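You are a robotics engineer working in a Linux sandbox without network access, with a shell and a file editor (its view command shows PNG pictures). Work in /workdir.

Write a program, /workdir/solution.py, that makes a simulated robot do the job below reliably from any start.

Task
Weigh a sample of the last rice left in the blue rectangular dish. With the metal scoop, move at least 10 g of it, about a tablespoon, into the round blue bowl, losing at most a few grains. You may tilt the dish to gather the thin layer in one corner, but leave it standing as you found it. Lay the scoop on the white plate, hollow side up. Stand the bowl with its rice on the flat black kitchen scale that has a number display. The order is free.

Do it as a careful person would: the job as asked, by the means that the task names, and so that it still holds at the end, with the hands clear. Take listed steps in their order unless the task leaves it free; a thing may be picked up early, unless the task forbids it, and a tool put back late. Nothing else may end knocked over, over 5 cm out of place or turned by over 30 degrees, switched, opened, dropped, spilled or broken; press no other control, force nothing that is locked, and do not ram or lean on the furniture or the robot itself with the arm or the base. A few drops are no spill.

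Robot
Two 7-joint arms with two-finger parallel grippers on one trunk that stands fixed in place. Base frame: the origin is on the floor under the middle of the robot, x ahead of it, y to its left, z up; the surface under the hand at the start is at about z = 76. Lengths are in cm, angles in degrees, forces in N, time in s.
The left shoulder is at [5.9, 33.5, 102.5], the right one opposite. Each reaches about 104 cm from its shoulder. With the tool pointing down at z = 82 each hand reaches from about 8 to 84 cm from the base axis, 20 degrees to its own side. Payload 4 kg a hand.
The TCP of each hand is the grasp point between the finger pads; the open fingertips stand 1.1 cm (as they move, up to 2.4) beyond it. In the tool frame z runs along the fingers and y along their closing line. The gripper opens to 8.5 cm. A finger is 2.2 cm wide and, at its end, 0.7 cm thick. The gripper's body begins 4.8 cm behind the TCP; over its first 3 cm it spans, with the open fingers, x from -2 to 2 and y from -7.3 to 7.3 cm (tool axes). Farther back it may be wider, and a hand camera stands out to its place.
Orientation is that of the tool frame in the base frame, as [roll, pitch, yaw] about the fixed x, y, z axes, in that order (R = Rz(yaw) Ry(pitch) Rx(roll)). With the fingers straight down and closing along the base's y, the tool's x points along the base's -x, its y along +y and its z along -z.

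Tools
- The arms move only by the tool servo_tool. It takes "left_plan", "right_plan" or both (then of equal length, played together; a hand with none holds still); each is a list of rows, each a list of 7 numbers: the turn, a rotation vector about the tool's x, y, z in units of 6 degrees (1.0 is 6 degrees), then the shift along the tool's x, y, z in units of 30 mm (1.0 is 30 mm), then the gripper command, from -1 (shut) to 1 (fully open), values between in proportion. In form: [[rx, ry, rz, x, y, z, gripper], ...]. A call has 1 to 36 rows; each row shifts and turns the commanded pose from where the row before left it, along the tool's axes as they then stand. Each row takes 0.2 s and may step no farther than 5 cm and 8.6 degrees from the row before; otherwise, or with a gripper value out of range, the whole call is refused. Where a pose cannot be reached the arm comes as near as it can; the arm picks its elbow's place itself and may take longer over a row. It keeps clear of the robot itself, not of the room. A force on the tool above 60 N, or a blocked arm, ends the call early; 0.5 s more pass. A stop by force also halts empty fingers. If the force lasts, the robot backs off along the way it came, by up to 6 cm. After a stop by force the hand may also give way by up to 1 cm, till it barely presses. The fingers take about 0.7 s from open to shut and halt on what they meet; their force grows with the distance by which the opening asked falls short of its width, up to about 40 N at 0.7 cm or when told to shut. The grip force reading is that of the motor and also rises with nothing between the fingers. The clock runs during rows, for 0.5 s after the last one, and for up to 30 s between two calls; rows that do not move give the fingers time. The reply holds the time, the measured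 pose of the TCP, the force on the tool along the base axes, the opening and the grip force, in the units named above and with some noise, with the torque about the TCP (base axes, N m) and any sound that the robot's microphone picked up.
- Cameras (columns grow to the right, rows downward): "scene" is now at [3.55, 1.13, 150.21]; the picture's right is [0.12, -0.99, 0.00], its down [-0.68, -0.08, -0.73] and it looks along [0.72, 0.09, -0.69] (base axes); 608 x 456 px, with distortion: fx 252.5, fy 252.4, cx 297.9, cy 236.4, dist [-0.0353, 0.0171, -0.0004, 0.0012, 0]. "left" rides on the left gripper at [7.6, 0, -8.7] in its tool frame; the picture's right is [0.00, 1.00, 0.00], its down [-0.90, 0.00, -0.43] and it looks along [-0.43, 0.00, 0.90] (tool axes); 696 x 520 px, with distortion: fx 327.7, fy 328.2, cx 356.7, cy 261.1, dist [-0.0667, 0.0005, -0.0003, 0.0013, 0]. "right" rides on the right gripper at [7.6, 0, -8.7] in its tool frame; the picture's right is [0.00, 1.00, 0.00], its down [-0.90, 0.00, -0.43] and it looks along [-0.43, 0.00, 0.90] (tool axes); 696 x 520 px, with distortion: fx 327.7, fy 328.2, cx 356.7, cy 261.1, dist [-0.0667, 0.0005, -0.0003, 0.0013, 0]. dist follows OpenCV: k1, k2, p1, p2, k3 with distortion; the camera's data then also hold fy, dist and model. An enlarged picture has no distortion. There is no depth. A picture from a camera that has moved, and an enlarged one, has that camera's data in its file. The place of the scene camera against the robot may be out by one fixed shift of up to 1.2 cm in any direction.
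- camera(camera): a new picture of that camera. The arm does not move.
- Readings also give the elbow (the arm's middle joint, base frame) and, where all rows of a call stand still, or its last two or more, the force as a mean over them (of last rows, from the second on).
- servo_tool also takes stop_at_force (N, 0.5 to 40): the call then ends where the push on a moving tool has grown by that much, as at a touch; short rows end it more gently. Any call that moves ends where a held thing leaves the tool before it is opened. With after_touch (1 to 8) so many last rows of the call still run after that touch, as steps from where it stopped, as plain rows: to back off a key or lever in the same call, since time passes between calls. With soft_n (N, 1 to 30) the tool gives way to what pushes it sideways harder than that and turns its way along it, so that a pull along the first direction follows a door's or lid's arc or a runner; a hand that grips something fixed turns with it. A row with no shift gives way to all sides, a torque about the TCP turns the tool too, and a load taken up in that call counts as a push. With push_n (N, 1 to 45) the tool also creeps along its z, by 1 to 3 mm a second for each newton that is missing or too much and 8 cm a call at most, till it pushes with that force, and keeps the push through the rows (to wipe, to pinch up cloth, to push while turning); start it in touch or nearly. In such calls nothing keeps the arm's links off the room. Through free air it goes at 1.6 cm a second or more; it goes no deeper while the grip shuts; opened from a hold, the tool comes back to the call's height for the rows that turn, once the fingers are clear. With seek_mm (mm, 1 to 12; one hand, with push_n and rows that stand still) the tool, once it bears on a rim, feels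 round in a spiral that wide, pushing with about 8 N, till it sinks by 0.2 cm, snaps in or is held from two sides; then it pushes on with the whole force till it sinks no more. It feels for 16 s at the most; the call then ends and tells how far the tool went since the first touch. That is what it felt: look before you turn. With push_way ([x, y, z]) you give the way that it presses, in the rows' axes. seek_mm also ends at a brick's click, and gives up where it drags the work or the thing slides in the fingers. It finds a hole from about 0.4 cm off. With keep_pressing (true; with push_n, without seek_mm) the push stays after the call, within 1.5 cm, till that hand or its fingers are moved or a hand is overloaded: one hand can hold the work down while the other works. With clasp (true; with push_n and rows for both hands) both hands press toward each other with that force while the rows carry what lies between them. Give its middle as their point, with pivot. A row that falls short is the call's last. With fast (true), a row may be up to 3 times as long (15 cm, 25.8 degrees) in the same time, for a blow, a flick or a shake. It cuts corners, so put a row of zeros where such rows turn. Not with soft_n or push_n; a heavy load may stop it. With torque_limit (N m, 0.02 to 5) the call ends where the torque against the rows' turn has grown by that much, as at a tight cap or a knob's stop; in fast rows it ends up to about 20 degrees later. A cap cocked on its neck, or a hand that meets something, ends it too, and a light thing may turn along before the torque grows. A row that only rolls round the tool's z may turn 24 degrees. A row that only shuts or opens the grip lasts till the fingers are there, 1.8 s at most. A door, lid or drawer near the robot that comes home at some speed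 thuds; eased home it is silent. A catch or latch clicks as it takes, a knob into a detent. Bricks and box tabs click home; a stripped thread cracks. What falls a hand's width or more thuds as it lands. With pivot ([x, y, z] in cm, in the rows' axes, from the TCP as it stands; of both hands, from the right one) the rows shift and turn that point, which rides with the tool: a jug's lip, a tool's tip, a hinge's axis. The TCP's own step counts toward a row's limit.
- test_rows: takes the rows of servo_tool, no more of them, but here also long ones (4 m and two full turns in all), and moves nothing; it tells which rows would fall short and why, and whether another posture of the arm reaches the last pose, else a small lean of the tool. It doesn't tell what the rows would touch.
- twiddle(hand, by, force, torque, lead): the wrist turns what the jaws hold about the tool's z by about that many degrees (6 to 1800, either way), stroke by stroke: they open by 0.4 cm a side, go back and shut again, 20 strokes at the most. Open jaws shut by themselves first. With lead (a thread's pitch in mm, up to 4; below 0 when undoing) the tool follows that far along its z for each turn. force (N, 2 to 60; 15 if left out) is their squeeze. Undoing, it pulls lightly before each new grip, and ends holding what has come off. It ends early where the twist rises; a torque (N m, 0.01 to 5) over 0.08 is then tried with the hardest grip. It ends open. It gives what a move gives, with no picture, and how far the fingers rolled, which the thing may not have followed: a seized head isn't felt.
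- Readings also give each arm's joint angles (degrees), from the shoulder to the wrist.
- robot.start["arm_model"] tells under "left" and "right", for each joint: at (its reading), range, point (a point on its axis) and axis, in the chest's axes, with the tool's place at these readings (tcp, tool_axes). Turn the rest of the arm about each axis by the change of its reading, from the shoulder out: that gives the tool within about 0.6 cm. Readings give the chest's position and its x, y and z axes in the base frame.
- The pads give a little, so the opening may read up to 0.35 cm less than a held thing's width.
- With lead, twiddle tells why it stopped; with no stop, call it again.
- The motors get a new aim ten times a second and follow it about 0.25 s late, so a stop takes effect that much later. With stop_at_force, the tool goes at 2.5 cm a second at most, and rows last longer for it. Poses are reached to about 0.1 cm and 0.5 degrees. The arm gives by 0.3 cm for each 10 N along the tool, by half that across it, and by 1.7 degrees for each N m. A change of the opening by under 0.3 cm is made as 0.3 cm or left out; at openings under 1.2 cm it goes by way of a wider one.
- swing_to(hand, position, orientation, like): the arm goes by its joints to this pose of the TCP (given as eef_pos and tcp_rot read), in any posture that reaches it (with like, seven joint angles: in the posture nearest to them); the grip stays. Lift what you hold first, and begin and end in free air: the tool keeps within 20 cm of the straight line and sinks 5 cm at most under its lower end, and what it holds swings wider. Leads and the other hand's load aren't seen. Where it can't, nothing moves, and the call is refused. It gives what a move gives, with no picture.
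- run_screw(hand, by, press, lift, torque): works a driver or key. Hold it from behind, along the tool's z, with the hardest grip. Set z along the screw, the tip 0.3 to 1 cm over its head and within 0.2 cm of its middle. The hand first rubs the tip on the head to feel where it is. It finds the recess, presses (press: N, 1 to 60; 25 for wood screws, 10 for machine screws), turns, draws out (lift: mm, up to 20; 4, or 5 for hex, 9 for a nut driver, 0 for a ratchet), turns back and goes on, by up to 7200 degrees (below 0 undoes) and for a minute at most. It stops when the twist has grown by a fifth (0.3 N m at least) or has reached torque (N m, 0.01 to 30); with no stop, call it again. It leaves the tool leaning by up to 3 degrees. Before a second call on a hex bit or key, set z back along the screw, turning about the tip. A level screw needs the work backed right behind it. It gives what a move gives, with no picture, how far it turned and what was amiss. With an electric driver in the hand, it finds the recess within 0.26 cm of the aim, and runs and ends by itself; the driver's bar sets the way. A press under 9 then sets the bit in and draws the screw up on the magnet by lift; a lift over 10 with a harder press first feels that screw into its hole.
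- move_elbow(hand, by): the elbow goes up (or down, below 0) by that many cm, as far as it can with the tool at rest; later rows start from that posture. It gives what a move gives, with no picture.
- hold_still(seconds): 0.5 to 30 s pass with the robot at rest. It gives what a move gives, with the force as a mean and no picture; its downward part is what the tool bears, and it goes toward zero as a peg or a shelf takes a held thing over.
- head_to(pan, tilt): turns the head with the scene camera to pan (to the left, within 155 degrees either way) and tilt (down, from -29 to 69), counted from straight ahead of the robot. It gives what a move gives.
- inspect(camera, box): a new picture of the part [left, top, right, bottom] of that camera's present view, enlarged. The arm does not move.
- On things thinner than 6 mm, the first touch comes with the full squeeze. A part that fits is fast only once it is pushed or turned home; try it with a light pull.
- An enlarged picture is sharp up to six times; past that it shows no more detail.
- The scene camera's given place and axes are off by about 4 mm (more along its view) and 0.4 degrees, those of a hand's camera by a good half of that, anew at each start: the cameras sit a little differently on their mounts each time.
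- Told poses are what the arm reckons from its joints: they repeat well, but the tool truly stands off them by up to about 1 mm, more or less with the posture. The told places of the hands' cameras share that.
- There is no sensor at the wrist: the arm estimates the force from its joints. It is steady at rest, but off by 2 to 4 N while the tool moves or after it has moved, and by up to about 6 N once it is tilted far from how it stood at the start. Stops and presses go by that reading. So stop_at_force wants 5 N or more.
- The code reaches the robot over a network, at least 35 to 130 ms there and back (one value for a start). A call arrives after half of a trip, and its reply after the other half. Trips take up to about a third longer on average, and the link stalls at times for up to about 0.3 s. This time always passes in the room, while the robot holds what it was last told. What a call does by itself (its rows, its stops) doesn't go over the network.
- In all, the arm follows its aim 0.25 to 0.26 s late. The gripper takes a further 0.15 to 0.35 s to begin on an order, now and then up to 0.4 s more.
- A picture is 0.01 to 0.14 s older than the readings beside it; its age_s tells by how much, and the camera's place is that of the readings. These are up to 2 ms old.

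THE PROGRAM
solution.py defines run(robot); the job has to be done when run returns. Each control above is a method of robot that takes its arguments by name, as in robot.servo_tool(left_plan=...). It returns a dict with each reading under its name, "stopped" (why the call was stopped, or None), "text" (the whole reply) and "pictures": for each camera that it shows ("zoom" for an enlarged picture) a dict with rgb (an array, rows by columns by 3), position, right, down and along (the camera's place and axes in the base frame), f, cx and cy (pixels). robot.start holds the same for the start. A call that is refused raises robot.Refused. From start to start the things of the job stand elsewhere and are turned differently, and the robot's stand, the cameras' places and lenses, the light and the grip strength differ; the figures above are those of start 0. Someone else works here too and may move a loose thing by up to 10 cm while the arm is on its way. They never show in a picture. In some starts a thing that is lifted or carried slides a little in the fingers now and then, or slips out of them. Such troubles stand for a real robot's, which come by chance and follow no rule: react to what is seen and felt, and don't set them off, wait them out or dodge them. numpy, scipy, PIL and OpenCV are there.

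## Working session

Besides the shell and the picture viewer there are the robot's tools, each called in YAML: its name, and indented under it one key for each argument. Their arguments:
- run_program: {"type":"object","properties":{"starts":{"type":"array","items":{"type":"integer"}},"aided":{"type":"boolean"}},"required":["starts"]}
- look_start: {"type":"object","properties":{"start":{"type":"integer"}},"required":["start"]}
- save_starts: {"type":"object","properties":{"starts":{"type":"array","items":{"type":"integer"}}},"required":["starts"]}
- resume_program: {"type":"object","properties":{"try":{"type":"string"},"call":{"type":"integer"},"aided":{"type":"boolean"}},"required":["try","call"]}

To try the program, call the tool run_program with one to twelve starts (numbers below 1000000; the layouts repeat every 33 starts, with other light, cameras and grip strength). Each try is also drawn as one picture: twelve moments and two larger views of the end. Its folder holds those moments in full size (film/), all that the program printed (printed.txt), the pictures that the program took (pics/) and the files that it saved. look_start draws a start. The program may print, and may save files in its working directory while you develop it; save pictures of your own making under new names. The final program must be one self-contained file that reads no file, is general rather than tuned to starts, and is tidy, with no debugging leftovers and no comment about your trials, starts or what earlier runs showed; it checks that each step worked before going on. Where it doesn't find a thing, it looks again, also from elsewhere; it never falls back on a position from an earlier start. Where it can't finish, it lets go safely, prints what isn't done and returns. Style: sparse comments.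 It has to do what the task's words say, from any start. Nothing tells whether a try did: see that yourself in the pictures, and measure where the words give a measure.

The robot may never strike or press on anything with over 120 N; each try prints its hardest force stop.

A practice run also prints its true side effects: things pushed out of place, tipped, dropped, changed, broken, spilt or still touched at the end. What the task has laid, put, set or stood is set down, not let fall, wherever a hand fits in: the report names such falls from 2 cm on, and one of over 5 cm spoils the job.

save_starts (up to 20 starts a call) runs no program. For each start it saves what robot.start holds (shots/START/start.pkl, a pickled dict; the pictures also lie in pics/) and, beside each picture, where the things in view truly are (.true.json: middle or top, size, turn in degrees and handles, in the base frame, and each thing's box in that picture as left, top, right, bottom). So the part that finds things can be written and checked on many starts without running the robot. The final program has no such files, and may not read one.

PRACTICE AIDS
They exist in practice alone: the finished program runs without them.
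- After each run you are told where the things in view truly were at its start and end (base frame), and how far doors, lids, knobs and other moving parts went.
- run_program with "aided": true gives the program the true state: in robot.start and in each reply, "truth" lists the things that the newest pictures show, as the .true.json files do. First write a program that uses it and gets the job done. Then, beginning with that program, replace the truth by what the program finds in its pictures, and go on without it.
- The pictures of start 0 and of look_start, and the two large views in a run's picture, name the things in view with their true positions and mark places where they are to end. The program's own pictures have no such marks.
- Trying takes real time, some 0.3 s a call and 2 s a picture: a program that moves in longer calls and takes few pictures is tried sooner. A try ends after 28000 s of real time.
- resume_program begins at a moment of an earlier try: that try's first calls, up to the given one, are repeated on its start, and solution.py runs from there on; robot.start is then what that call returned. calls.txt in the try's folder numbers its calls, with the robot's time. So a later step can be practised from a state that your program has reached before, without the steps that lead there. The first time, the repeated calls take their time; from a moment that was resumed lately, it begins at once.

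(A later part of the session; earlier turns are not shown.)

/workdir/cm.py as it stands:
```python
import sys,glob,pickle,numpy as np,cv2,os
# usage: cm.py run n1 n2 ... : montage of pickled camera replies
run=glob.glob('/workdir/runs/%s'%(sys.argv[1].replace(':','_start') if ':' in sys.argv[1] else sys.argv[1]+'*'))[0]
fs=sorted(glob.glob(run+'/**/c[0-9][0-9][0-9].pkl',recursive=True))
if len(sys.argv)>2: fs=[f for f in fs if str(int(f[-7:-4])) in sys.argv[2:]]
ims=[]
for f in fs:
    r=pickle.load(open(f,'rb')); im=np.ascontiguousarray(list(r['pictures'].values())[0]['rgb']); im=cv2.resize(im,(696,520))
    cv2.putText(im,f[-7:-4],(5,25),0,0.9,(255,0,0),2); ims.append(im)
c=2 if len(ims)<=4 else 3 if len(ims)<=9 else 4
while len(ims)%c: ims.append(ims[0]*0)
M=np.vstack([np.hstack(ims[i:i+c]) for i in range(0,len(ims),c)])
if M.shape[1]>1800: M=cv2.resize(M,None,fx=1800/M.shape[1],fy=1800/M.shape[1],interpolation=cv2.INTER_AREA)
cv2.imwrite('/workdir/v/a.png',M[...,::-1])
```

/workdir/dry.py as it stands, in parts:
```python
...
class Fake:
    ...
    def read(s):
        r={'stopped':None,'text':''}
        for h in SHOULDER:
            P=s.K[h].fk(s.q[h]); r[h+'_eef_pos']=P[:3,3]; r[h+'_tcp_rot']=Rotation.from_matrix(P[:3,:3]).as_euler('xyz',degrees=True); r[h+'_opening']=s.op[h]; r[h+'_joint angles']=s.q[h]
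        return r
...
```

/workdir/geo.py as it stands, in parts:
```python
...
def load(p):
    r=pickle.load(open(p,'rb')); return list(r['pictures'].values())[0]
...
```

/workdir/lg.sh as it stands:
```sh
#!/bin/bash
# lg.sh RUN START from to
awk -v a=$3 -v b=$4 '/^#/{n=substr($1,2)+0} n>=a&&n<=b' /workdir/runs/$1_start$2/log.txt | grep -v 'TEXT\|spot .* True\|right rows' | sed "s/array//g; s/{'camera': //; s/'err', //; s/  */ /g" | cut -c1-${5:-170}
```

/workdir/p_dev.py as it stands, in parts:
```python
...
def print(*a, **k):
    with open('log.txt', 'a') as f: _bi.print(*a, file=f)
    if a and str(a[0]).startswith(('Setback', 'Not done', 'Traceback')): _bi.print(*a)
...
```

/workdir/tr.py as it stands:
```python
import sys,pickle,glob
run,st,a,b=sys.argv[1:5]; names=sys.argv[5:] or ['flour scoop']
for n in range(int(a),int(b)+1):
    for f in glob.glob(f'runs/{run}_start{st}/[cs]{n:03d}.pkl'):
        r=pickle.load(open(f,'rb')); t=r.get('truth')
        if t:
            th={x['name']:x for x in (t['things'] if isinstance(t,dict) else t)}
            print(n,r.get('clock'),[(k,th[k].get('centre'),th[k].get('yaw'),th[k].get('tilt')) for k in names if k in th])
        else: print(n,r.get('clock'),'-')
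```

View /workdir/v/a.png

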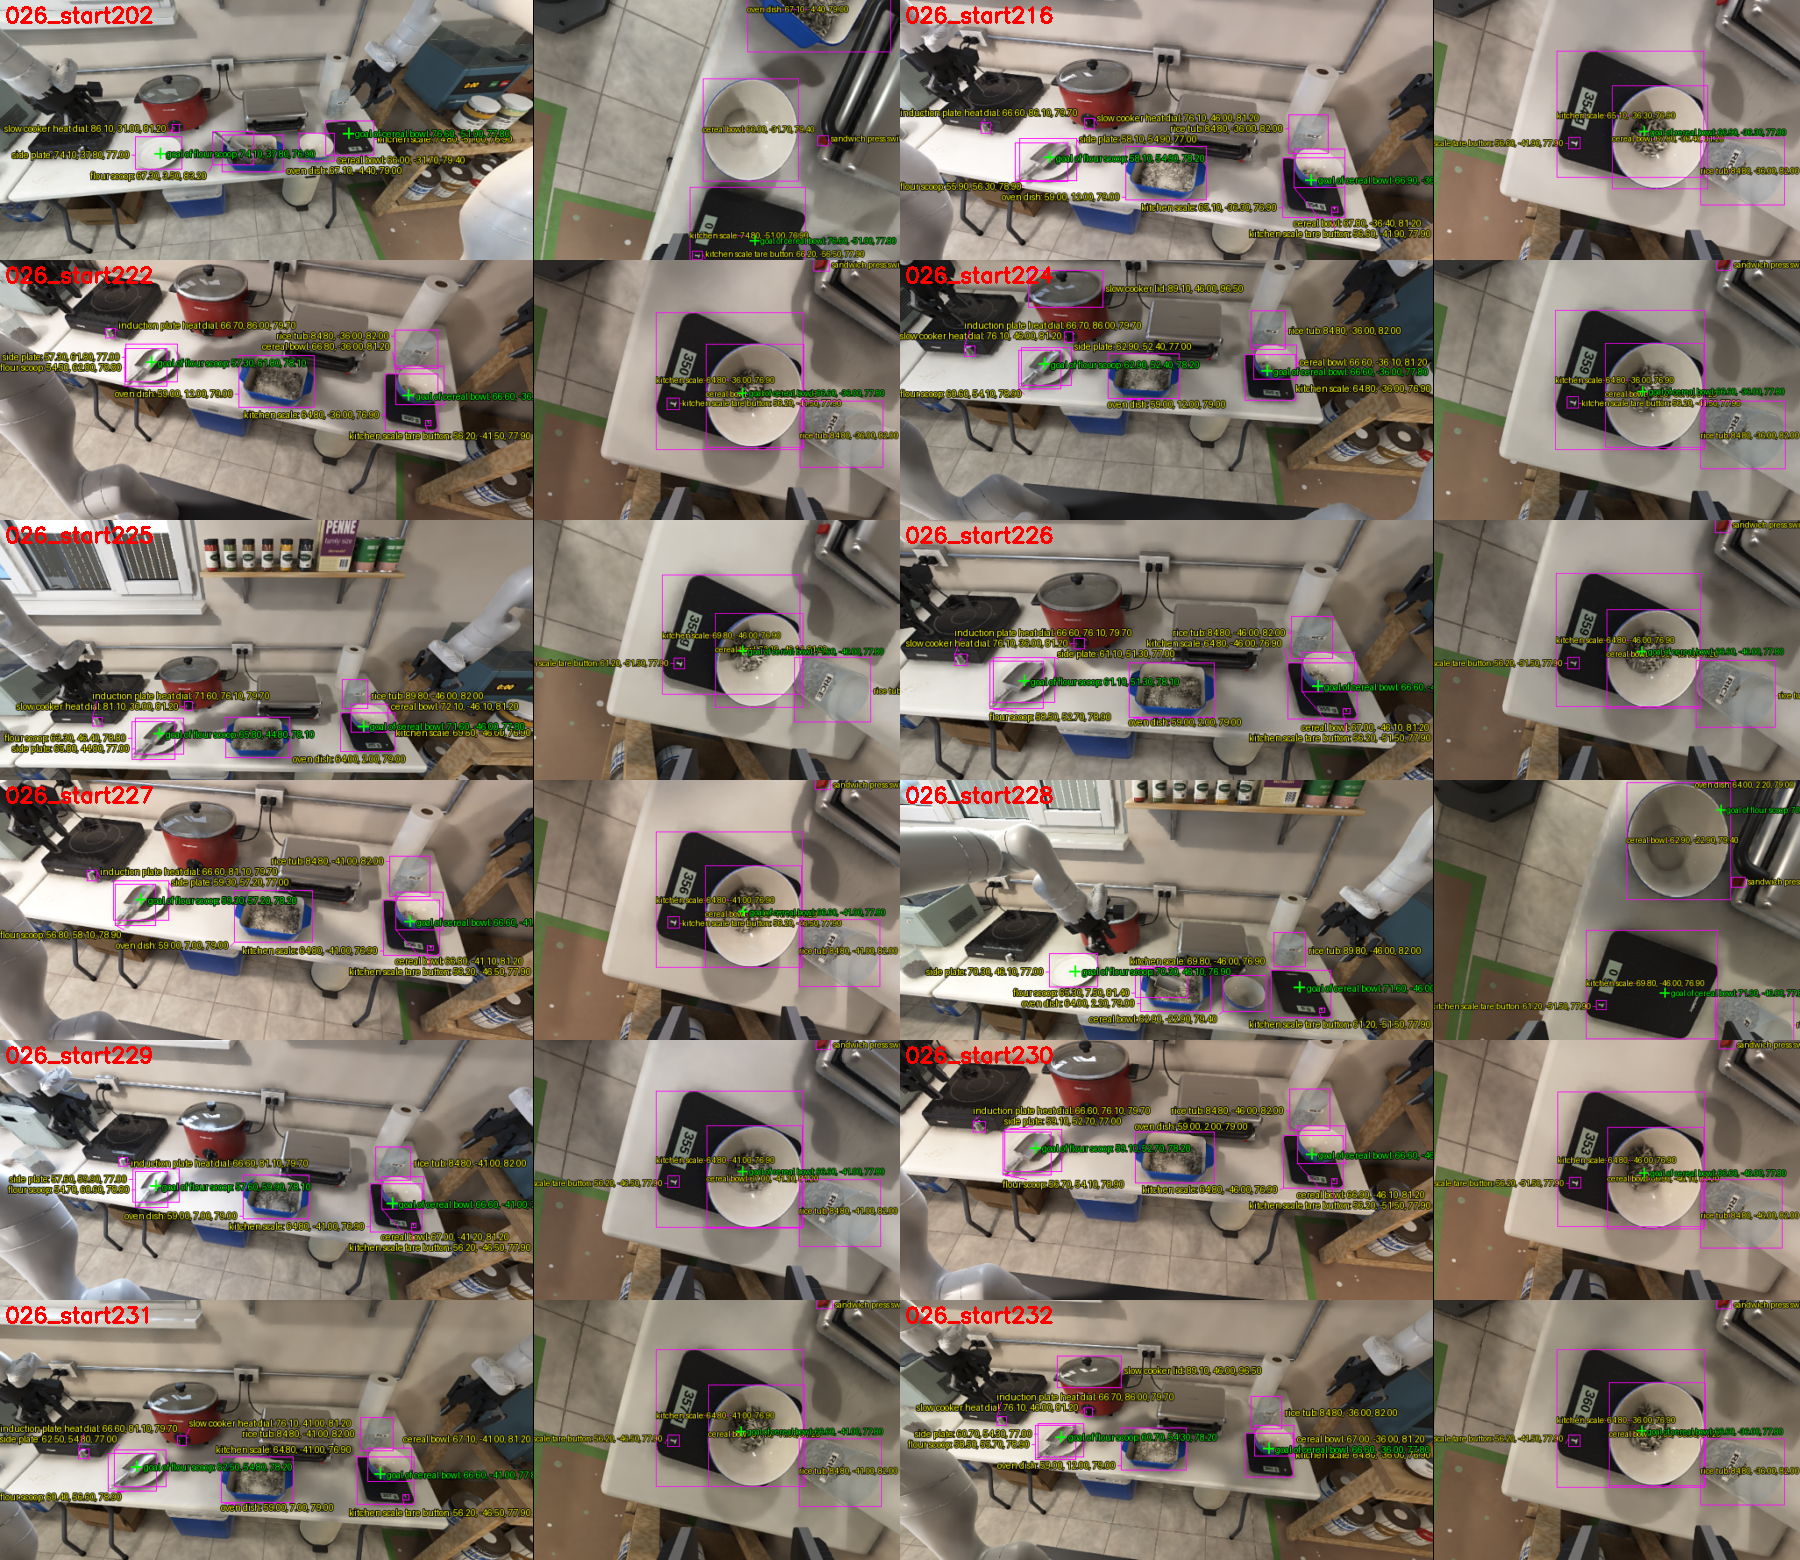

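```bash
cd /workdir && python3 tr.py 026 202 20 39; python3 cm.py 026:202 22 25 27 32 38 44; cp v/a.png v/b.png; python3 cm.py 026:228 9 12 16 25 35 39
```

```text
20 61.7 [('flour scoop', [69.4, 16.6, 78.1], -180.0, 21)]
21 63.1 [('flour scoop', [69.4, 16.7, 78.1], 180.0, 20)]
22 None [('flour scoop', [69.4, 16.7, 78.1], 180.0, 20)]
23 65.4 [('flour scoop', [67.3, 16.6, 86.2], 180.0, 43)]
24 69.0 [('flour scoop', [67.7, 9.3, 92.6], 67.0, 65)]
25 None [('flour scoop', [67.7, 9.3, 92.6], 67.0, 65)]
26 72.2 [('flour scoop', [67.3, 5.4, 93.0], 25.0, 84)]
27 None [('flour scoop', [67.4, 5.4, 93.0], 24.0, 84)]
28 75.5 [('flour scoop', [68.2, 6.5, 92.8], 55.0, 73)]
29 76.4 [('flour scoop', [68.1, 6.5, 93.0], 54.0, 73)]
30 78.8 [('flour scoop', [68.1, 6.5, 92.9], 54.0, 73)]
31 79.9 [('flour scoop', [67.0, 5.8, 94.5], 51.0, 72)]
32 None [('flour scoop', [67.0, 5.8, 94.5], 51.0, 72)]
33 86.0 [('flour scoop', [66.8, 6.2, 89.9], 40.0, 73)]
34 88.7 [('flour scoop', [66.4, 4.9, 86.7], 48.0, 63)]
35 89.9 [('flour scoop', [66.4, 4.9, 86.7], 48.0, 64)]
36 92.3 [('flour scoop', [65.8, 2.2, 85.5], 58.0, 47)]
37 93.5 [('flour scoop', [66.3, 2.1, 85.5], 60.0, 45)]
38 None [('flour scoop', [66.3, 2.1, 85.5], 60.0, 45)]
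39 96.7 [('flour scoop', [66.9, 3.8, 83.3], 61.0, 28)]
```

View /workdir/v/b.png

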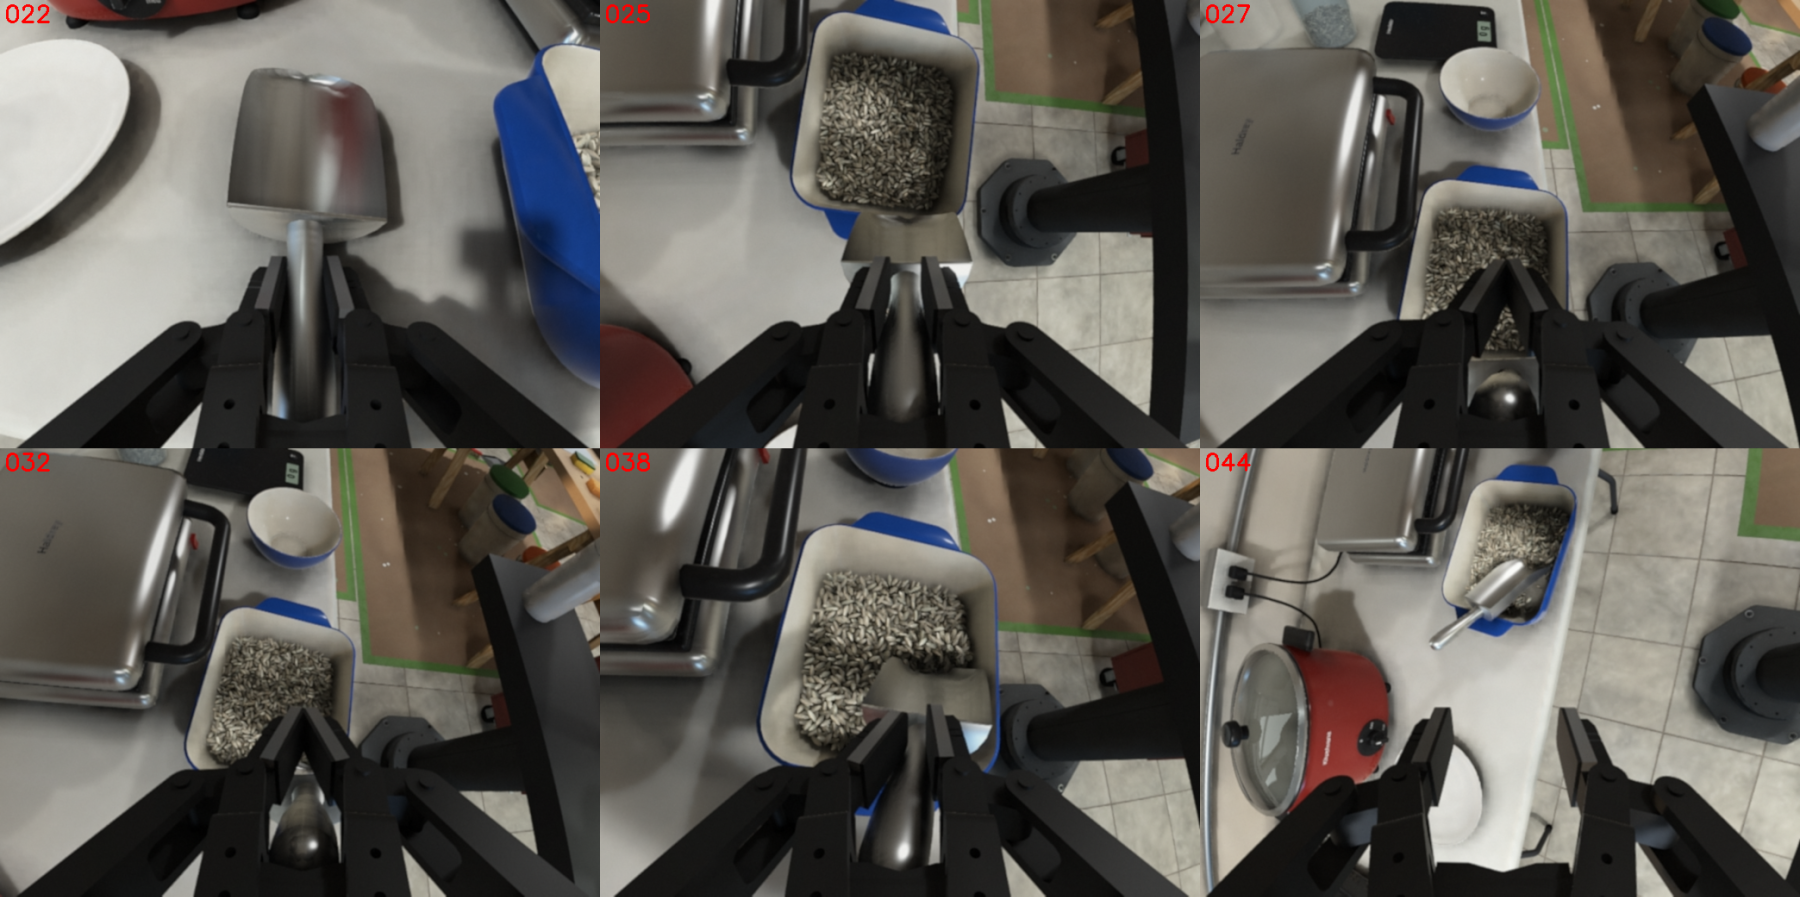

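View /workdir/v/a.png

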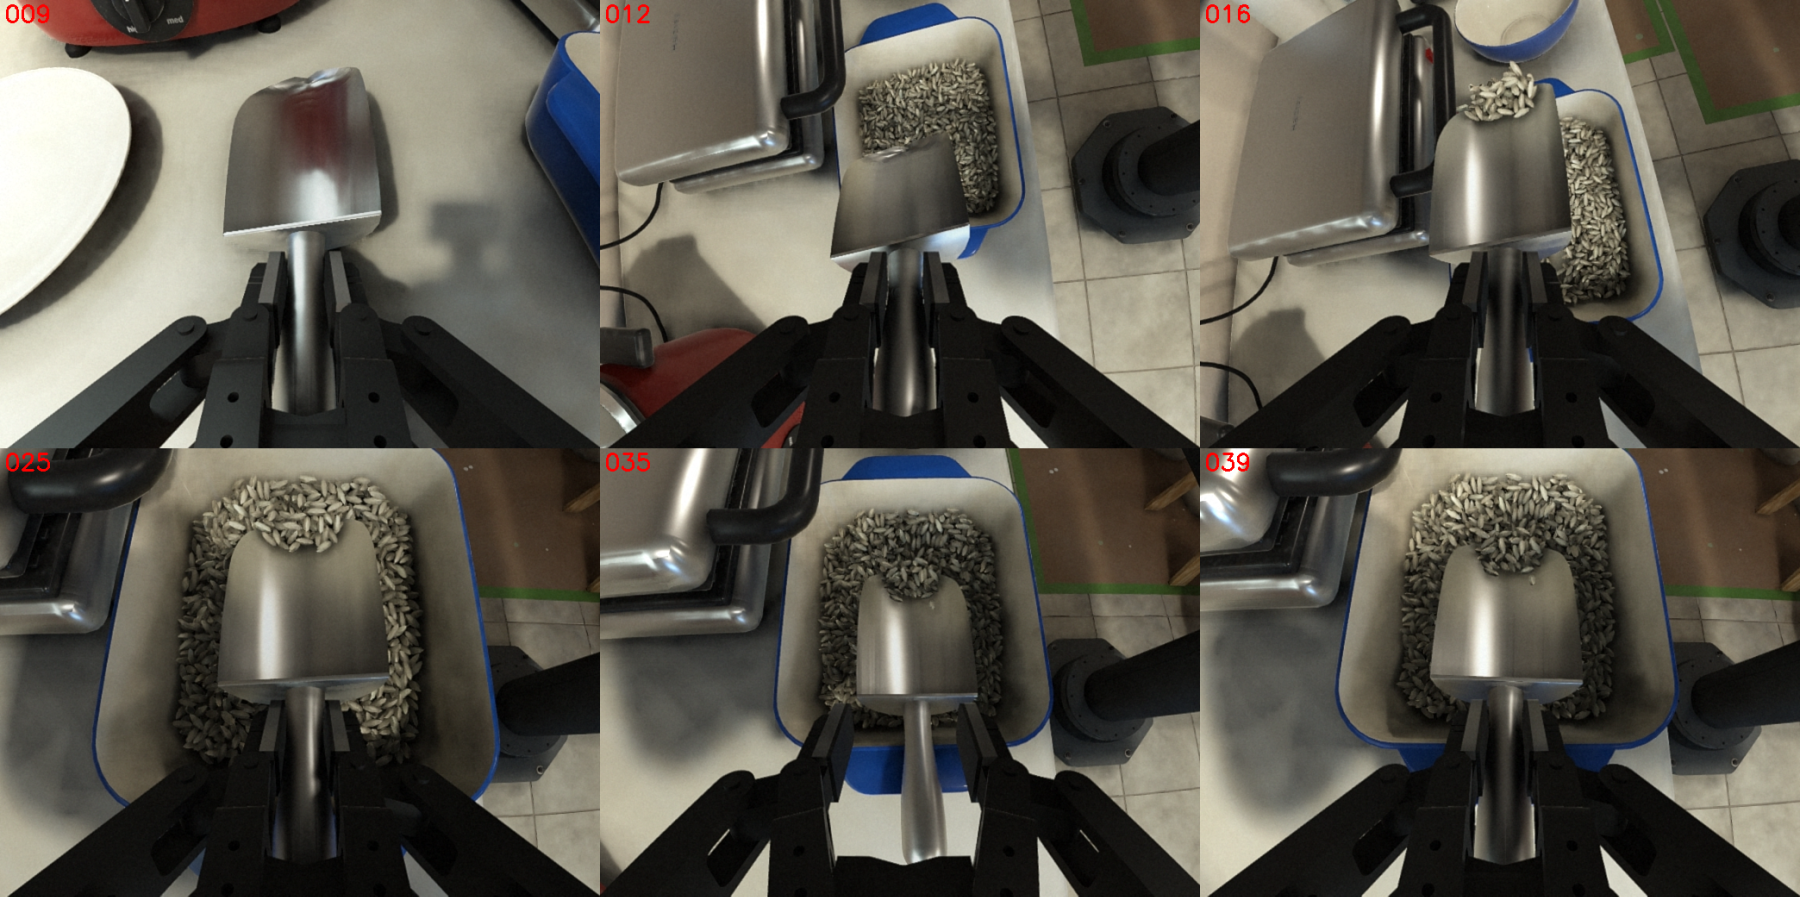

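```bash
cd /workdir && cat > gs.py <<'EOF'
import sys,glob,pickle,re,numpy as np,os
from scipy.spatial.transform import Rotation
np.set_printoptions(precision=2,suppress=True,linewidth=200)
def tool(r):
    T=np.eye(4);T[:3,:3]=Rotation.from_euler('xyz',r['left_tcp_rot'],degrees=True).as_matrix();T[:3,3]=r['left_eef_pos'];return T
def sc(r):
    t=r.get('truth')
    if not t: return None
    for x in (t['things'] if isinstance(t,dict) else t):
        if x['name']=='flour scoop': return x
def rel(r):
    s=sc(r)
    if s is None or 'handles' not in s: return None
    T=np.linalg.inv(tool(r)); c=T@np.r_[s['centre'],1]; h=T@np.r_[s['handles'][0],1]
    d=(c-h)[:3]; d/=np.linalg.norm(d)
    along=-(h[:3]@d); off=h[:3]+along*d
    n=np.cross(d,[0,1,0]); n/=np.linalg.norm(n)
    return along-4.35, off@n, np.degrees(np.arctan2(d[2],d[0]))
rows=[]
for d in sorted(glob.glob('runs/0*_start*')):
    if int(d[5:8])<int(sys.argv[1]) or not os.path.exists(d+'/log.txt'): continue
    L=open(d+'/log.txt').read().split('\n')
    for i,l in enumerate(L):
        if 'shut_on_handle' in l:
            n=int(l.split()[0][1:])
            nxt=[x for x in L[i+1:i+8] if x.startswith('#')]
            if not nxt or 'look_past' not in nxt[0]: continue
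            try:
                a=pickle.load(open(d+'/s%03d.pkl'%n,'rb')); b=pickle.load(open(d+'/s%03d.pkl'%(n+2),'rb'))
            except: continue
            ra,rb=rel(a),rel(b)
            if ra is None or rb is None: continue
            if b['left_eef_pos'][2]-a['left_eef_pos'][2]<5: tag='REJ'
            else: tag=''
            rows.append((a['left_gripper_force'],d[5:],n,'dish' if a['left_eef_pos'][2]>80.5 else 'tabl',a['left_opening'],b['left_opening'],ra,rb,tag))
for r in sorted(rows,key=lambda r:(r[3],r[0])):
    print('%4.1f %-14s #%-3d %s op %.2f %.2f  x %.2f depth %.2f ang %.0f | dx %.2f dd %.2f sag %.0f %s'%(r[0],r[1],r[2],r[3],r[4],r[5],*r[6],*(np.array(r[7])-r[6]),r[8]))
EOF
python3 gs.py 20
```

```text
13.3 026_start202   #37  dish op 2.64 4.88  x -4.08 depth 1.47 ang 95 | dx 1.42 dd 4.44 sag -18 REJ
18.0 024_start202   #26  dish op 2.09 2.09  x -3.09 depth -0.15 ang 53 | dx -0.05 dd -0.07 sag 1 
19.3 026_start227   #19  dish op 1.96 1.96  x -2.96 depth 0.13 ang 53 | dx -0.01 dd -0.03 sag 0 
19.6 023_start111   #46  dish op 2.00 2.00  x -3.25 depth 0.27 ang 55 | dx -0.02 dd 0.26 sag 9 
20.0 023_start111   #63  dish op 1.96 1.96  x -3.12 depth 0.19 ang 54 | dx -0.02 dd -0.02 sag -1 
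20.2 023_start111   #33  dish op 2.00 0.00  x -3.12 depth 0.18 ang 55 | dx -1.51 dd 8.97 sag -0 
20.5 022_start111   #30  dish op 1.87 0.00  x -2.62 depth 0.23 ang 54 | dx -1.47 dd 8.66 sag 1 
20.5 023_start111   #93  dish op 2.00 2.03  x -3.40 depth 0.33 ang 55 | dx -0.02 dd 0.35 sag 11 
20.9 025_start216   #68  dish op 2.04 2.04  x -3.22 depth 0.16 ang 54 | dx -0.08 dd 0.06 sag -0 
21.0 026_start216   #57  dish op 1.97 1.97  x -2.94 depth 0.23 ang 54 | dx 0.03 dd 0.05 sag -0 
21.2 023_start88    #49  dish op 1.87 1.87  x -2.59 depth 0.19 ang 54 | dx -0.09 dd -0.02 sag 1 
21.4 022_start18    #48  dish op 1.92 0.00  x -2.71 depth 0.40 ang 55 | dx -1.38 dd 9.21 sag -0 
21.4 023_start18    #79  dish op 1.88 1.88  x -2.67 depth 0.27 ang 54 | dx 0.05 dd 0.07 sag 4 
21.9 023_start88    #79  dish op 1.87 1.87  x -2.65 depth 0.10 ang 54 | dx -0.03 dd -0.02 sag -0 
22.0 023_start122   #66  dish op 1.89 1.89  x -2.66 depth 0.27 ang 54 | dx 0.05 dd -0.00 sag -0 
22.5 023_start122   #49  dish op 1.92 1.92  x -2.79 depth 0.16 ang 52 | dx -0.02 dd -0.04 sag -0 
22.6 023_start122   #96  dish op 1.92 1.92  x -2.67 depth 0.25 ang 55 | dx 0.02 dd 0.06 sag -0 
24.6 025_start214   #37  dish op 1.89 1.89  x -2.58 depth 0.05 ang 54 | dx -0.04 dd -0.00 sag -0 
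26.1 024_start206   #46  dish op 1.96 1.96  x -2.89 depth 0.19 ang 52 | dx -0.04 dd -0.00 sag 1 
30.8 022_start6     #30  dish op 1.97 1.97  x -3.11 depth 0.27 ang 53 | dx 0.02 dd -0.01 sag -0 
31.2 023_start6     #49  dish op 1.97 1.97  x -2.96 depth 0.15 ang 54 | dx -0.01 dd 0.08 sag -1 
32.3 023_start6     #79  dish op 1.83 1.83  x -2.65 depth 0.47 ang 53 | dx 0.01 dd -0.01 sag -0 
36.5 024_start205   #59  dish op 1.89 1.89  x -2.66 depth 0.39 ang 57 | dx -0.04 dd 0.00 sag 0 
36.9 024_start205   #46  dish op 1.89 0.00  x -2.63 depth 0.14 ang 52 | dx -1.07 dd 10.95 sag 3 
36.9 024_start208   #79  dish op 1.95 1.95  x -2.95 depth 0.18 ang 53 | dx 0.08 dd 0.01 sag -0 
38.1 026_start228   #24  dish op 1.89 0.00  x -2.52 depth 0.06 ang 54 | dx -1.22 dd 11.48 sag 3 
38.2 026_start228   #98  dish op 1.68 4.89  x -3.34 depth 1.56 ang 55 | dx -0.00 dd -0.00 sag 0 REJ
38.3 026_start228   #134 dish op 1.80 4.83  x -3.07 depth 0.96 ang 55 | dx 0.04 dd 0.12 sag 1 REJ
38.4 026_start228   #122 dish op 1.80 4.89  x -3.18 depth 1.07 ang 58 | dx 0.04 dd 0.03 sag -0 REJ
38.4 026_start228   #158 dish op 1.80 4.83  x -3.31 depth 1.17 ang 58 | dx 0.06 dd 0.03 sag -0 REJ
38.5 026_start228   #74  dish op 1.71 4.92  x -3.37 depth 1.51 ang 56 | dx -0.01 dd -0.00 sag 0 REJ
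38.7 026_start228   #38  dish op 1.80 4.89  x -3.32 depth 1.20 ang 57 | dx -0.00 dd -0.00 sag -0 REJ
38.7 026_start228   #62  dish op 1.80 4.89  x -3.24 depth 1.20 ang 57 | dx -0.01 dd -0.00 sag 0 REJ
38.7 026_start228   #110 dish op 1.71 4.89  x -3.41 depth 1.54 ang 56 | dx 0.02 dd -0.01 sag -1 REJ
38.8 026_start228   #86  dish op 1.71 4.92  x -3.42 depth 1.44 ang 57 | dx 0.00 dd -0.00 sag -0 REJ
39.3 024_start204   #59  dish op 1.95 1.92  x -2.97 depth 0.30 ang 54 | dx 0.08 dd 0.05 sag 1 
39.3 026_start228   #50  dish op 1.77 4.95  x -3.43 depth 1.37 ang 57 | dx 0.00 dd -0.01 sag 0 REJ
39.4 024_start204   #46  dish op 1.92 0.00  x -2.77 depth 0.03 ang 52 | dx -1.59 dd 8.94 sag -0 
39.4 025_start218   #81  dish op 1.90 1.90  x -2.78 depth 0.26 ang 54 | dx -0.03 dd 0.04 sag 1 
39.5 026_start228   #146 dish op 1.68 4.83  x -3.41 depth 1.52 ang 58 | dx 0.00 dd 0.00 sag 0 REJ
41.7 023_start130   #98  dish op 1.95 1.95  x -3.01 depth 0.21 ang 54 | dx 0.07 dd 0.01 sag 1 
41.8 023_start130   #68  dish op 1.92 1.92  x -2.78 depth 0.23 ang 53 | dx -0.05 dd 0.01 sag 0 
44.6 024_start200   #50  dish op 1.91 1.91  x -2.79 depth 0.27 ang 53 | dx -0.07 dd -0.00 sag 0 
44.9 024_start200   #63  dish op 1.91 1.91  x -2.88 depth 0.23 ang 54 | dx 0.06 dd 0.04 sag -0 
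17.8 026_start202   #21  tabl op 2.24 2.16  x -3.75 depth 0.13 ang 55 | dx -0.38 dd 1.15 sag 41 
18.9 024_start202   #8   tabl op 2.05 2.05  x -3.02 depth 0.18 ang 55 | dx -0.03 dd 0.04 sag -0 
19.3 026_start202   #8   tabl op 2.05 0.00  x -3.06 depth 0.17 ang 55 | dx 0.20 dd 10.59 sag -0 
19.4 026_start227   #8   tabl op 2.04 2.04  x -3.26 depth 0.25 ang 54 | dx -0.07 dd 0.54 sag 16 
19.6 022_start111   #14  tabl op 2.09 2.09  x -3.26 depth 0.13 ang 55 | dx -0.03 dd 0.02 sag -0 
20.6 023_start111   #22  tabl op 1.96 1.84  x -3.21 depth 0.25 ang 49 | dx -0.20 dd 0.81 sag 27 
21.0 023_start18    #63  tabl op 1.96 1.96  x -2.76 depth 0.13 ang 55 | dx 0.04 dd -0.04 sag -0 
21.4 025_start216   #39  tabl op 2.04 2.04  x -3.09 depth 0.25 ang 54 | dx 0.00 dd -0.03 sag 0 
21.5 022_start18    #32  tabl op 1.96 1.92  x -2.79 depth 0.19 ang 55 | dx -0.07 dd 0.07 sag 1 
21.6 026_start216   #33  tabl op 1.97 1.97  x -2.75 depth 0.28 ang 55 | dx -0.04 dd 0.00 sag 1 
21.9 026_start216   #20  tabl op 1.97 0.00  x -2.82 depth 0.17 ang 56 | dx 0.83 dd 10.84 sag -0 
22.0 023_start88    #33  tabl op 1.95 1.95  x -2.95 depth 0.27 ang 55 | dx -0.12 dd 0.38 sag 11 
22.1 025_start222   #19  tabl op 2.04 2.04  x -3.07 depth 0.15 ang 55 | dx -0.01 dd 0.01 sag 1 
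22.3 026_start222   #22  tabl op 2.00 2.00  x -3.07 depth 0.26 ang 55 | dx -0.09 dd 0.42 sag 12 
22.5 023_start122   #34  tabl op 1.92 1.92  x -2.77 depth 0.13 ang 46 | dx -0.08 dd 0.01 sag -0 
23.1 024_start201   #8   tabl op 1.92 1.92  x -2.86 depth 0.20 ang 55 | dx -0.00 dd 0.06 sag 0 
24.4 024_start210   #8   tabl op 2.05 2.05  x -3.10 depth 0.15 ang 52 | dx 0.04 dd 0.04 sag -0 
24.5 025_start214   #8   tabl op 1.95 1.95  x -2.79 depth 0.22 ang 55 | dx -0.03 dd 0.01 sag -0 
25.6 026_start225   #8   tabl op 2.03 2.03  x -3.06 depth 0.15 ang 55 | dx -0.09 dd 0.06 sag -0 
25.8 024_start206   #8   tabl op 2.04 2.04  x -3.09 depth 0.08 ang 52 | dx -0.04 dd 0.06 sag -0 
26.4 026_start230   #19  tabl op 2.01 2.01  x -3.04 depth 0.15 ang 55 | dx 0.04 dd 0.07 sag -0 
27.2 026_start231   #8   tabl op 2.00 2.00  x -3.08 depth 0.19 ang 55 | dx 0.03 dd 0.00 sag -0 
28.1 024_start207   #19  tabl op 2.01 0.00  x -3.05 depth 0.21 ang 56 | dx 0.36 dd 9.41 sag -0 
28.5 024_start207   #32  tabl op 2.05 2.05  x -3.06 depth 0.21 ang 56 | dx -0.03 dd -0.00 sag -0 
31.1 025_start213   #8   tabl op 2.04 2.04  x -3.21 depth 0.14 ang 56 | dx 0.03 dd -0.01 sag -0 
31.2 022_start6     #14  tabl op 2.00 2.00  x -2.89 depth 0.14 ang 55 | dx -0.02 dd 0.01 sag 1 
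31.5 023_start6     #33  tabl op 2.00 2.00  x -2.96 depth 0.26 ang 56 | dx -0.04 dd 0.01 sag -0 
31.5 024_start209   #8   tabl op 1.99 1.97  x -3.11 depth 0.20 ang 55 | dx 0.03 dd 0.09 sag -0 
31.6 025_start217   #8   tabl op 2.03 2.03  x -3.14 depth 0.21 ang 54 | dx -0.04 dd 0.03 sag -0 
31.7 026_start226   #8   tabl op 2.08 2.08  x -3.23 depth 0.18 ang 55 | dx -0.05 dd -0.04 sag 0 
31.8 025_start215   #8   tabl op 1.96 1.96  x -2.87 depth 0.21 ang 55 | dx 0.02 dd 0.04 sag -0 
32.7 025_start220   #8   tabl op 2.04 2.04  x -3.03 depth 0.14 ang 52 | dx -0.06 dd -0.00 sag -0 
34.1 026_start232   #20  tabl op 2.04 2.04  x -3.13 depth 0.13 ang 56 | dx -0.00 dd 0.06 sag -0 
34.6 025_start223   #8   tabl op 2.04 2.04  x -3.15 depth 0.18 ang 52 | dx -0.02 dd 0.03 sag -1 
35.0 026_start229   #31  tabl op 1.95 1.95  x -2.81 depth 0.22 ang 56 | dx 0.00 dd -0.06 sag -0 
35.3 024_start203   #19  tabl op 2.00 2.00  x -2.96 depth 0.13 ang 55 | dx -0.07 dd 0.02 sag -0 
36.0 024_start208   #8   tabl op 2.18 0.00  x -3.74 depth 0.15 ang 52 | dx -0.13 dd 9.28 sag -1 
36.2 026_start224   #8   tabl op 2.05 2.05  x -3.21 depth 0.26 ang 51 | dx -0.07 dd -0.02 sag 1 
36.7 024_start205   #8   tabl op 1.93 1.93  x -2.73 depth 0.24 ang 55 | dx 0.08 dd 0.01 sag -0 
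37.0 024_start208   #24  tabl op 2.07 0.00  x -3.17 depth 0.14 ang 56 | dx 1.60 dd 13.22 sag -1 
37.1 024_start211   #8   tabl op 2.24 2.24  x -3.82 depth 0.13 ang 53 | dx -0.01 dd 0.04 sag -0 
37.1 025_start219   #8   tabl op 2.04 2.04  x -3.15 depth 0.16 ang 54 | dx 0.01 dd 0.03 sag 0 
37.3 024_start208   #37  tabl op 1.95 1.95  x -2.97 depth 0.23 ang 51 | dx -0.02 dd -0.02 sag 1 
38.6 024_start204   #8   tabl op 2.08 2.08  x -3.16 depth 0.10 ang 54 | dx -0.02 dd 0.09 sag -0 
38.6 026_start228   #8   tabl op 1.95 1.83  x -3.07 depth 0.36 ang 56 | dx -0.16 dd 0.60 sag 18 
39.1 025_start218   #8   tabl op 2.04 0.00  x -3.08 depth 0.25 ang 56 | dx 0.48 dd 9.93 sag -0 
39.6 025_start218   #21  tabl op 1.90 0.00  x -2.71 depth 0.20 ang 56 | dx 5.13 dd 13.33 sag -0 
39.8 025_start218   #57  tabl op 1.97 1.97  x -2.98 depth 0.14 ang 55 | dx 0.01 dd 0.04 sag -0 
41.2 023_start130   #52  tabl op 2.04 2.04  x -3.13 depth 0.19 ang 55 | dx 0.04 dd 0.01 sag -0 
41.7 025_start221   #8   tabl op 2.05 2.05  x -3.11 depth 0.13 ang 56 | dx -0.01 dd 0.03 sag -0 
41.8 023_start130   #39  tabl op 2.01 0.00  x -2.91 depth 0.08 ang 56 | dx -0.01 dd 10.08 sag -0 
43.0 025_start212   #8   tabl op 2.01 2.01  x -3.01 depth 0.19 ang 55 | dx -0.02 dd -0.01 sag -0 
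44.5 024_start200   #19  tabl op 1.91 1.84  x -2.62 depth 0.22 ang 55 | dx 0.03 dd 0.23 sag -1 
```

```bash
cd /workdir && bash lg.sh 026 231 10 50 200; echo ------; bash lg.sh 026 232 36 60 200
```

```text
#10 t=20.2 left rows=5 [56.67, 29.83, 91.61] F [-0.4, -0.6, -3.8] op 2.0 27.2 [51, 30, 44, 135, -14, -24, -19] 
#11 t=24.2 left rows=16 [58.28, 20.93, 97.72] F [-1.4, -2.3, 0.5] op 2.0 27.0 [0, 29, 4, 87, -34, 63, 117] 
#12 look_past_scoop 'left'}
 held 0.94 [-0.07 -0.03 -0. ] [-0.2 -0.4 0.1] lip [58.27 6.93 88.84] (([-0.21, -0.19, 0.26]), ([-0.17, -0.16, 0.27]), [58.5, 16.4, 95.1])
 grain 0.5
 find dish 0.75 seen 0.50 [58.86 6.64] 91 (([-0.14, -0.36]), 90.0, 0)
#13 t=26.1 left rows=3 [58.29, 20.32, 92.09] F [-1.9, 0.7, -0.2] op 2.0 27.6 [16, 32, 13, 88, -19, 54, 102] 
#14 t=31.3 left rows=23 [58.28, 14.45, 85.91] F [-1.7, -1.4, 0.9] op 2.0 27.5 [-12, 45, -13, 96, -51, 46, 138] 
#15 t=33.1 left rows=6 [58.32, 15.22, 93.46] F [-0.3, -1.7, 0.3] op 2.0 26.9 [-11, 37, -12, 93, -47, 54, 128] 
#16 look_past_scoop 'left'}
 held 0.91 [-0.04 -0.01 -0.04] [ 1.5 0.1 -0. ] lip [58.4 -0.63 88.58] (([-0.17, -0.14, 0.28]), ([-0.16, -0.09, 0.32]), [58.5, 10.2, 92.1])
 grain 9.6
#17 t=36.6 left rows=11 [56.18, -4.85, 93.42] F [-0.5, -2.3, 0.9] op 2.0 26.4 [9, 39, -14, 89, -48, 41, 113] 
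#18 look_past_scoop 'left'}
 held 0.94 [ 0.04 0.02 -0.01] [ 2.5 0.6 -0.3] lip [ 55.52 -20.76 88.46] (([-0.2 , -0.21, 0.25]), ([-0.21, -0.17, 0.34]), [56.1, -9.9, 92.1])
 grain 8.7
#19 watch_bowl/enlarge 'right', 'box': [206, 39, 524, 276]}
 find bowl 0.91 seen 0.73 [ 55.74 -19.87] 0 (([0.24, 0.23]), 74.0, 0)
#20 t=42.6 left rows=23 [55.32, -14.94, 96.18] F [-0.2, -2.4, 0.1] op 1.92 26.6 [35, 47, 20, 73, -71, 68, -64] 
#21 t=45.0 left rows=9 [55.58, -7.51, 95.58] F [-0.1, -4.3, 0.0] op 1.92 27.3 [13, 57, 5, 87, -91, 84, -26] 
#22 look_past_scoop 'left'}
 held 0.75 [-0.28 -0.29 -0.29] [-2.6 -6.9 -0.2] lip [ 56.28 -19.62 84.63] (([ 0.62, 0.66, -0.76]), ([ 0.34, -0.11, 0.24]), [55.3, -11.7, 92.8])
 grain 8.9
#23 t=47.0 left rows=4 [55.2, -14.6, 103.65] F [0.6, -2.3, 0.6] op 1.92 27.6 [30, 43, 16, 69, -72, 74, -65] 
Setback: the rice did not leave the scoop.
#24 t=47.8 regroup/set_fingers left rows=1 [55.19, -14.59, 103.64] F [0.6, -2.3, 0.3] op 1.92 27.1 [30, 43, 16, 70, -72, 74, -65] 
#25 t=50.0 swing_to right [-19.2, 23.6, -9.5, 66.9, -6.9, 83.5, 123.0]
#27 t=59.1 left rows=36 [52.8, -5.75, 94.5] F [0.1, -2.2, 1.3] op 1.92 27.2 [26, 36, 4, 85, -46, 54, 71] 
#28 t=61.4 left rows=8 [56.5, -5.3, 93.83] F [0.6, -1.0, 0.0] op 1.92 27.7 [20, 37, -3, 86, -44, 44, 104] 
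#29 look_past_scoop 'left'}
 held 0.71 [ 0.1 0.08 -0.02] [ 8.2 11.6 2.4] lip [ 56.99 -19.64 85.63] (([-0.29, -0.15, 0.1 ]), ([-0.5 , -0.12, 0.19]), [56.7, -9.8, 91.4])
 grain 0.7
#30 watch_bowl/enlarge 'right', 'box': [207, 39, 525, 277]}
 find bowl 0.91 seen 0.72 [ 55.75 -19.84] 0 (([0.25, 0.26]), 74.0, 0)
#31 t=68.5 left rows=23 [54.99, -14.64, 96.05] F [-0.7, -2.1, 0.4] op 1.88 27.5 [39, 43, 21, 79, -69, 60, -68] 
#32 t=70.9 left rows=9 [55.3, -7.36, 95.24] F [-0.9, -3.0, -0.5] op 1.88 27.4 [16, 52, 8, 94, -95, 79, -27] 
#33 look_past_scoop 'left'}
 held 0.77 [-0.45 -0.01 0.09] [0.5 3. 0.4] lip [ 55.5 -20.8 86.39] (([ 0.27, 0.4 , -0.21]), ([ 0.5 , 0.48, -0.2 ]), [55.3, -11.5, 92.5])
 grain 0.1
#34 t=73.3 left rows=5 [55.04, -14.83, 103.55] F [0.8, -1.9, 0.3] op 1.88 27.5 [46, 39, 34, 71, -66, 69, -80] 
#35 t=78.8 left rows=24 [56.28, 20.19, 97.69] F [0.0, -3.0, 0.7] op 1.88 28.2 [2, 34, 14, 83, -44, 77, 118] 
#36 look_past_scoop 'left'}
 held 0.95 [ 0.01 -0.01 0.09] [0.3 0.4 0.3] lip [56.09 6.96 88.69] (([-0.27, 0.01, 0.49]), ([-0.49, -0.02, 0.52]), [56.3, 16.1, 94.9])
 grain 0.5
 find dish 0.79 seen 0.60 [59.08 6.7 ] 90 (([ 0.08, -0.3 ]), 90.0, 0)
#37 t=80.3 left rows=3 [56.73, 19.96, 91.86] F [0.6, -0.6, 0.5] op 1.88 27.6 [14, 36, 18, 84, -32, 67, 108] 
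#38 t=85.3 left rows=22 [56.68, 14.09, 85.83] F [0.1, -2.4, 0.5] op 1.88 27.4 [-5, 50, 0, 90, -58, 66, 138] 
#39 t=87.1 left rows=6 [56.77, 14.79, 93.34] F [0.0, -2.6, 0.6] op 1.88 27.1 [-6, 43, 0, 88, -55, 73, 130] 
#40 look_past_scoop 'left'}
 held 0.89 [ 0.02 -0.01 -0.03] [ 0.2 -0.6 -0.1] lip [56.18 -0.67 88.81] (([-0.25, -0.01, 0.3 ]), ([-0.52, 0.08, 0.51]), [56.6, 10.1, 92.1])
 grain 7.4
#41 t=90.5 left rows=11 [56.76, -5.48, 93.31] F [-1.5, -2.5, -0.5] op 1.88 27.3 [13, 45, -2, 83, -61, 59, 116] 
#42 look_past_scoop 'left'}
 held 0.90 [ 0.08 0.03 -0.08] [ 0.1 -0.5 -0.4] lip [ 55.81 -20.89 88.54] (([-0.33, -0.07, 0.23]), ([-0.54, 0. , 0.41]), [56.6, -10.1, 92.0])
 grain 7.9
#43 watch_bowl/enlarge 'right', 'box': [207, 39, 525, 277]}
 find bowl 0.91 seen 0.72 [ 55.73 -19.85] 0 (([0.23, 0.25]), 74.0, 0)
#44 t=96.5 left rows=23 [54.99, -14.78, 95.74] F [-0.5, -3.2, -0.2] op 1.88 27.7 [43, 43, 27, 78, -69, 60, -71] 
#45 t=99.0 left rows=9 [55.29, -7.79, 95.07] F [0.6, -3.8, 0.3] op 1.88 27.9 [20, 51, 12, 95, -97, 79, -29] 
#46 look_past_scoop 'left'}
 held 0.89 [-0.02 -0.03 -0.03] [-0.1 -0. 0.2] lip [ 55.65 -20.9 85.59] (([ 0.32, 0.2 , -0.17]), ([ 0.5 , 0.29, -0.22]), [55.3, -11.7, 92.1])
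 grain 0.1
#47 t=101.2 left rows=4 [55.1, -14.64, 103.66] F [-0.3, -2.5, 1.0] op 1.88 28.1 [46, 40, 34, 71, -67, 70, -80] 
#48 t=106.5 left rows=23 [58.49, 24.8, 96.48] F [0.2, -2.8, -0.5] op 1.88 27.9 [-4, 40, 13, 77, -46, 82, 123] 
#49 watch_bowl/enlarge 'right', 'box': [207, 39, 525, 277]}
 find bowl 1.00 seen 1.00 [ 55.76 -19.81] 0 (([0.26, 0.29]), 74.0, 0)
 grain 50.3
#50 t=110.1 left rows=10 [55.39, 58.2, 89.82] F [-1.4, -3.4, -1.0] op 1.88 28.0 [-42, 44, 19, 105, -85, 71, 136] 
------
#36 t=85.1 left rows=23 [56.32, 25.81, 97.52] F [3.2, 0.5, 1.1] op 1.95 34.3 [-3, 31, 11, 85, -39, 73, 119] 
#37 look_past_scoop 'left'}
 held 0.93 [ 0.05 0.02 -0.2 ] [ 0.7 -1.4 -0.1] lip [56.49 11.66 88.63] (([ 0.08, -0.12, 0.06]), ([ 0.16, -0.12, 0.15]), [56.5, 21.2, 94.9])
 grain 0.3
 find dish 0.79 seen 0.60 [59.31 11.82] 90 (([ 0.31, -0.18]), 90.0, 0)
#38 t=87.0 left rows=3 [56.17, 25.33, 91.95] F [2.5, 1.3, 0.6] op 1.95 33.9 [13, 32, 19, 89, -25, 61, 106] 
#39 t=92.0 left rows=22 [56.21, 19.46, 85.99] F [3.7, 0.5, 0.1] op 1.92 33.8 [-10, 45, 0, 95, -53, 61, 137] 
#40 t=93.7 left rows=6 [56.13, 20.18, 93.51] F [2.8, -0.8, 0.7] op 1.92 34.1 [-10, 38, 1, 91, -50, 69, 129] 
#41 look_past_scoop 'left'}
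 held 0.79 [-0.2 0.05 -0.26] [0.8 4.4 0. ] lip [56.36 4.87 87.13] (([ 0.15, -0.23, -0.04]), ([ 0.24, -0.19, 0.03]), [56.3, 15.5, 91.7])
 grain 7.8
#42 t=96.7 left rows=9 [55.16, 2.78, 93.65] F [4.5, -0.9, 0.5] op 1.92 33.7 [3, 40, -5, 91, -57, 59, 123] 
#43 look_past_scoop 'left'}
 held 0.87 [-0.02 0.01 0.03] [-0.5 0.2 -0.2] lip [ 54.17 -12.89 88.37] (([ 0.09, -0.25, -0. ]), ([ 0.26, -0.21, 0.05]), [55.0, -2.0, 92.2])
 grain 7.1
#44 watch_bowl/enlarge 'right', 'box': [212, 43, 529, 280]}
 find bowl 0.91 seen 0.72 [ 54.12 -11.81] 0 (([0.32, 0.29]), 1.0, 0)
#45 t=102.5 left rows=23 [54.4, -6.74, 95.87] F [2.7, 0.8, 0.8] op 1.89 34.8 [34, 42, 25, 80, -65, 71, -64] 
#46 t=104.9 left rows=9 [54.95, 0.49, 95.13] F [4.1, 2.2, 1.6] op 1.89 34.3 [11, 53, 13, 90, -85, 89, -30] 
#47 look_past_scoop 'left'}
 held 0.82 [-0.03 0.02 -0.4 ] [-0.5 -2.6 -0.2] lip [ 54.24 -12.85 85.38] (([-0.01, -0.03, -0.49]), ([-0.28, -0.44, 0.07]), [54.5, -3.7, 92.6])
 grain 4.2
#48 t=107.7 left rows=4 [54.64, -6.27, 103.55] F [3.3, 0.7, 2.1] op 1.89 34.7 [32, 38, 26, 74, -63, 78, -71] 
Setback: the rice did not leave the scoop.
#49 t=109.2 regroup/set_fingers left rows=1 [54.55, -6.3, 103.61] F [3.2, 0.0, 1.2] op 1.89 33.9 [32, 37, 26, 75, -63, 78, -71] 
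#50 t=111.4 swing_to right [-19.3, 23.5, -9.6, 67.2, -6.8, 83.3, 122.8]
#52 t=120.4 left rows=36 [51.68, 1.91, 94.95] F [1.8, -2.6, 0.6] op 1.89 34.8 [15, 34, 7, 98, -62, 60, 92] 
#53 t=122.6 left rows=8 [55.09, 2.47, 94.12] F [3.5, -0.2, 0.9] op 1.89 34.2 [9, 38, 1, 92, -60, 60, 123] 
#54 look_past_scoop 'left'}
 held 0.80 [-0.15 -0.02 0.24] [1.4 6.3 1. ] lip [ 54.6 -12.46 87.1 ] (([ 0.08, -0.23, -0.02]), ([ 0.18, -0.16, 0.07]), [55.1, -2.0, 92.0])
 grain 0.5
#55 watch_bowl/enlarge 'right', 'box': [206, 38, 524, 275]}
 find bowl 0.91 seen 0.72 [ 54.14 -11.81] 0 (([0.34, 0.29]), 1.0, 0)
#56 t=128.9 left rows=23 [54.48, -6.61, 95.54] F [2.5, 0.1, 0.9] op 1.89 34.2 [39, 41, 31, 81, -65, 70, -66] 
#57 t=131.2 left rows=9 [55.0, 0.46, 94.91] F [4.7, 1.6, 2.0] op 1.89 34.2 [14, 51, 18, 92, -86, 88, -32] 
#58 look_past_scoop 'left'}
 held 0.84 [-0.05 0.01 0.03] [-0.2 0.4 0. ] lip [ 54.1 -13.05 85.66] (([ 0.01, -0.01, -0.26]), ([-0.17, -0.01, -0.24]), [54.5, -3.6, 92.2])
 grain 0.1
#59 t=133.4 left rows=4 [54.5, -6.58, 103.67] F [3.9, -2.1, 2.3] op 1.89 34.4 [40, 37, 34, 73, -61, 78, -76] 
#60 t=138.8 left rows=24 [57.97, 29.8, 96.77] F [2.0, -1.8, 2.2] op 1.89 34.5 [-13, 40, 9, 79, -45, 83, 127] 
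```

```bash
cd /workdir && python3 cm.py 026:231 17 22 29 ; cp v/a.png v/b.png; python3 cm.py 026:232 42 47 54; python3 -c "
import cv2,numpy as np
a=cv2.imread('v/b.png');b=cv2.imread('v/a.png');cv2.imwrite('v/a.png',np.hstack([a,b])[:, :][::1] if a.shape==b.shape else a); im=cv2.imread('v/a.png'); cv2.imwrite('v/a.png',cv2.resize(im,None,fx=1800/im.shape[1],fy=1800/im.shape[1],interpolation=cv2.INTER_AREA))"
```

```text
(no output)
```

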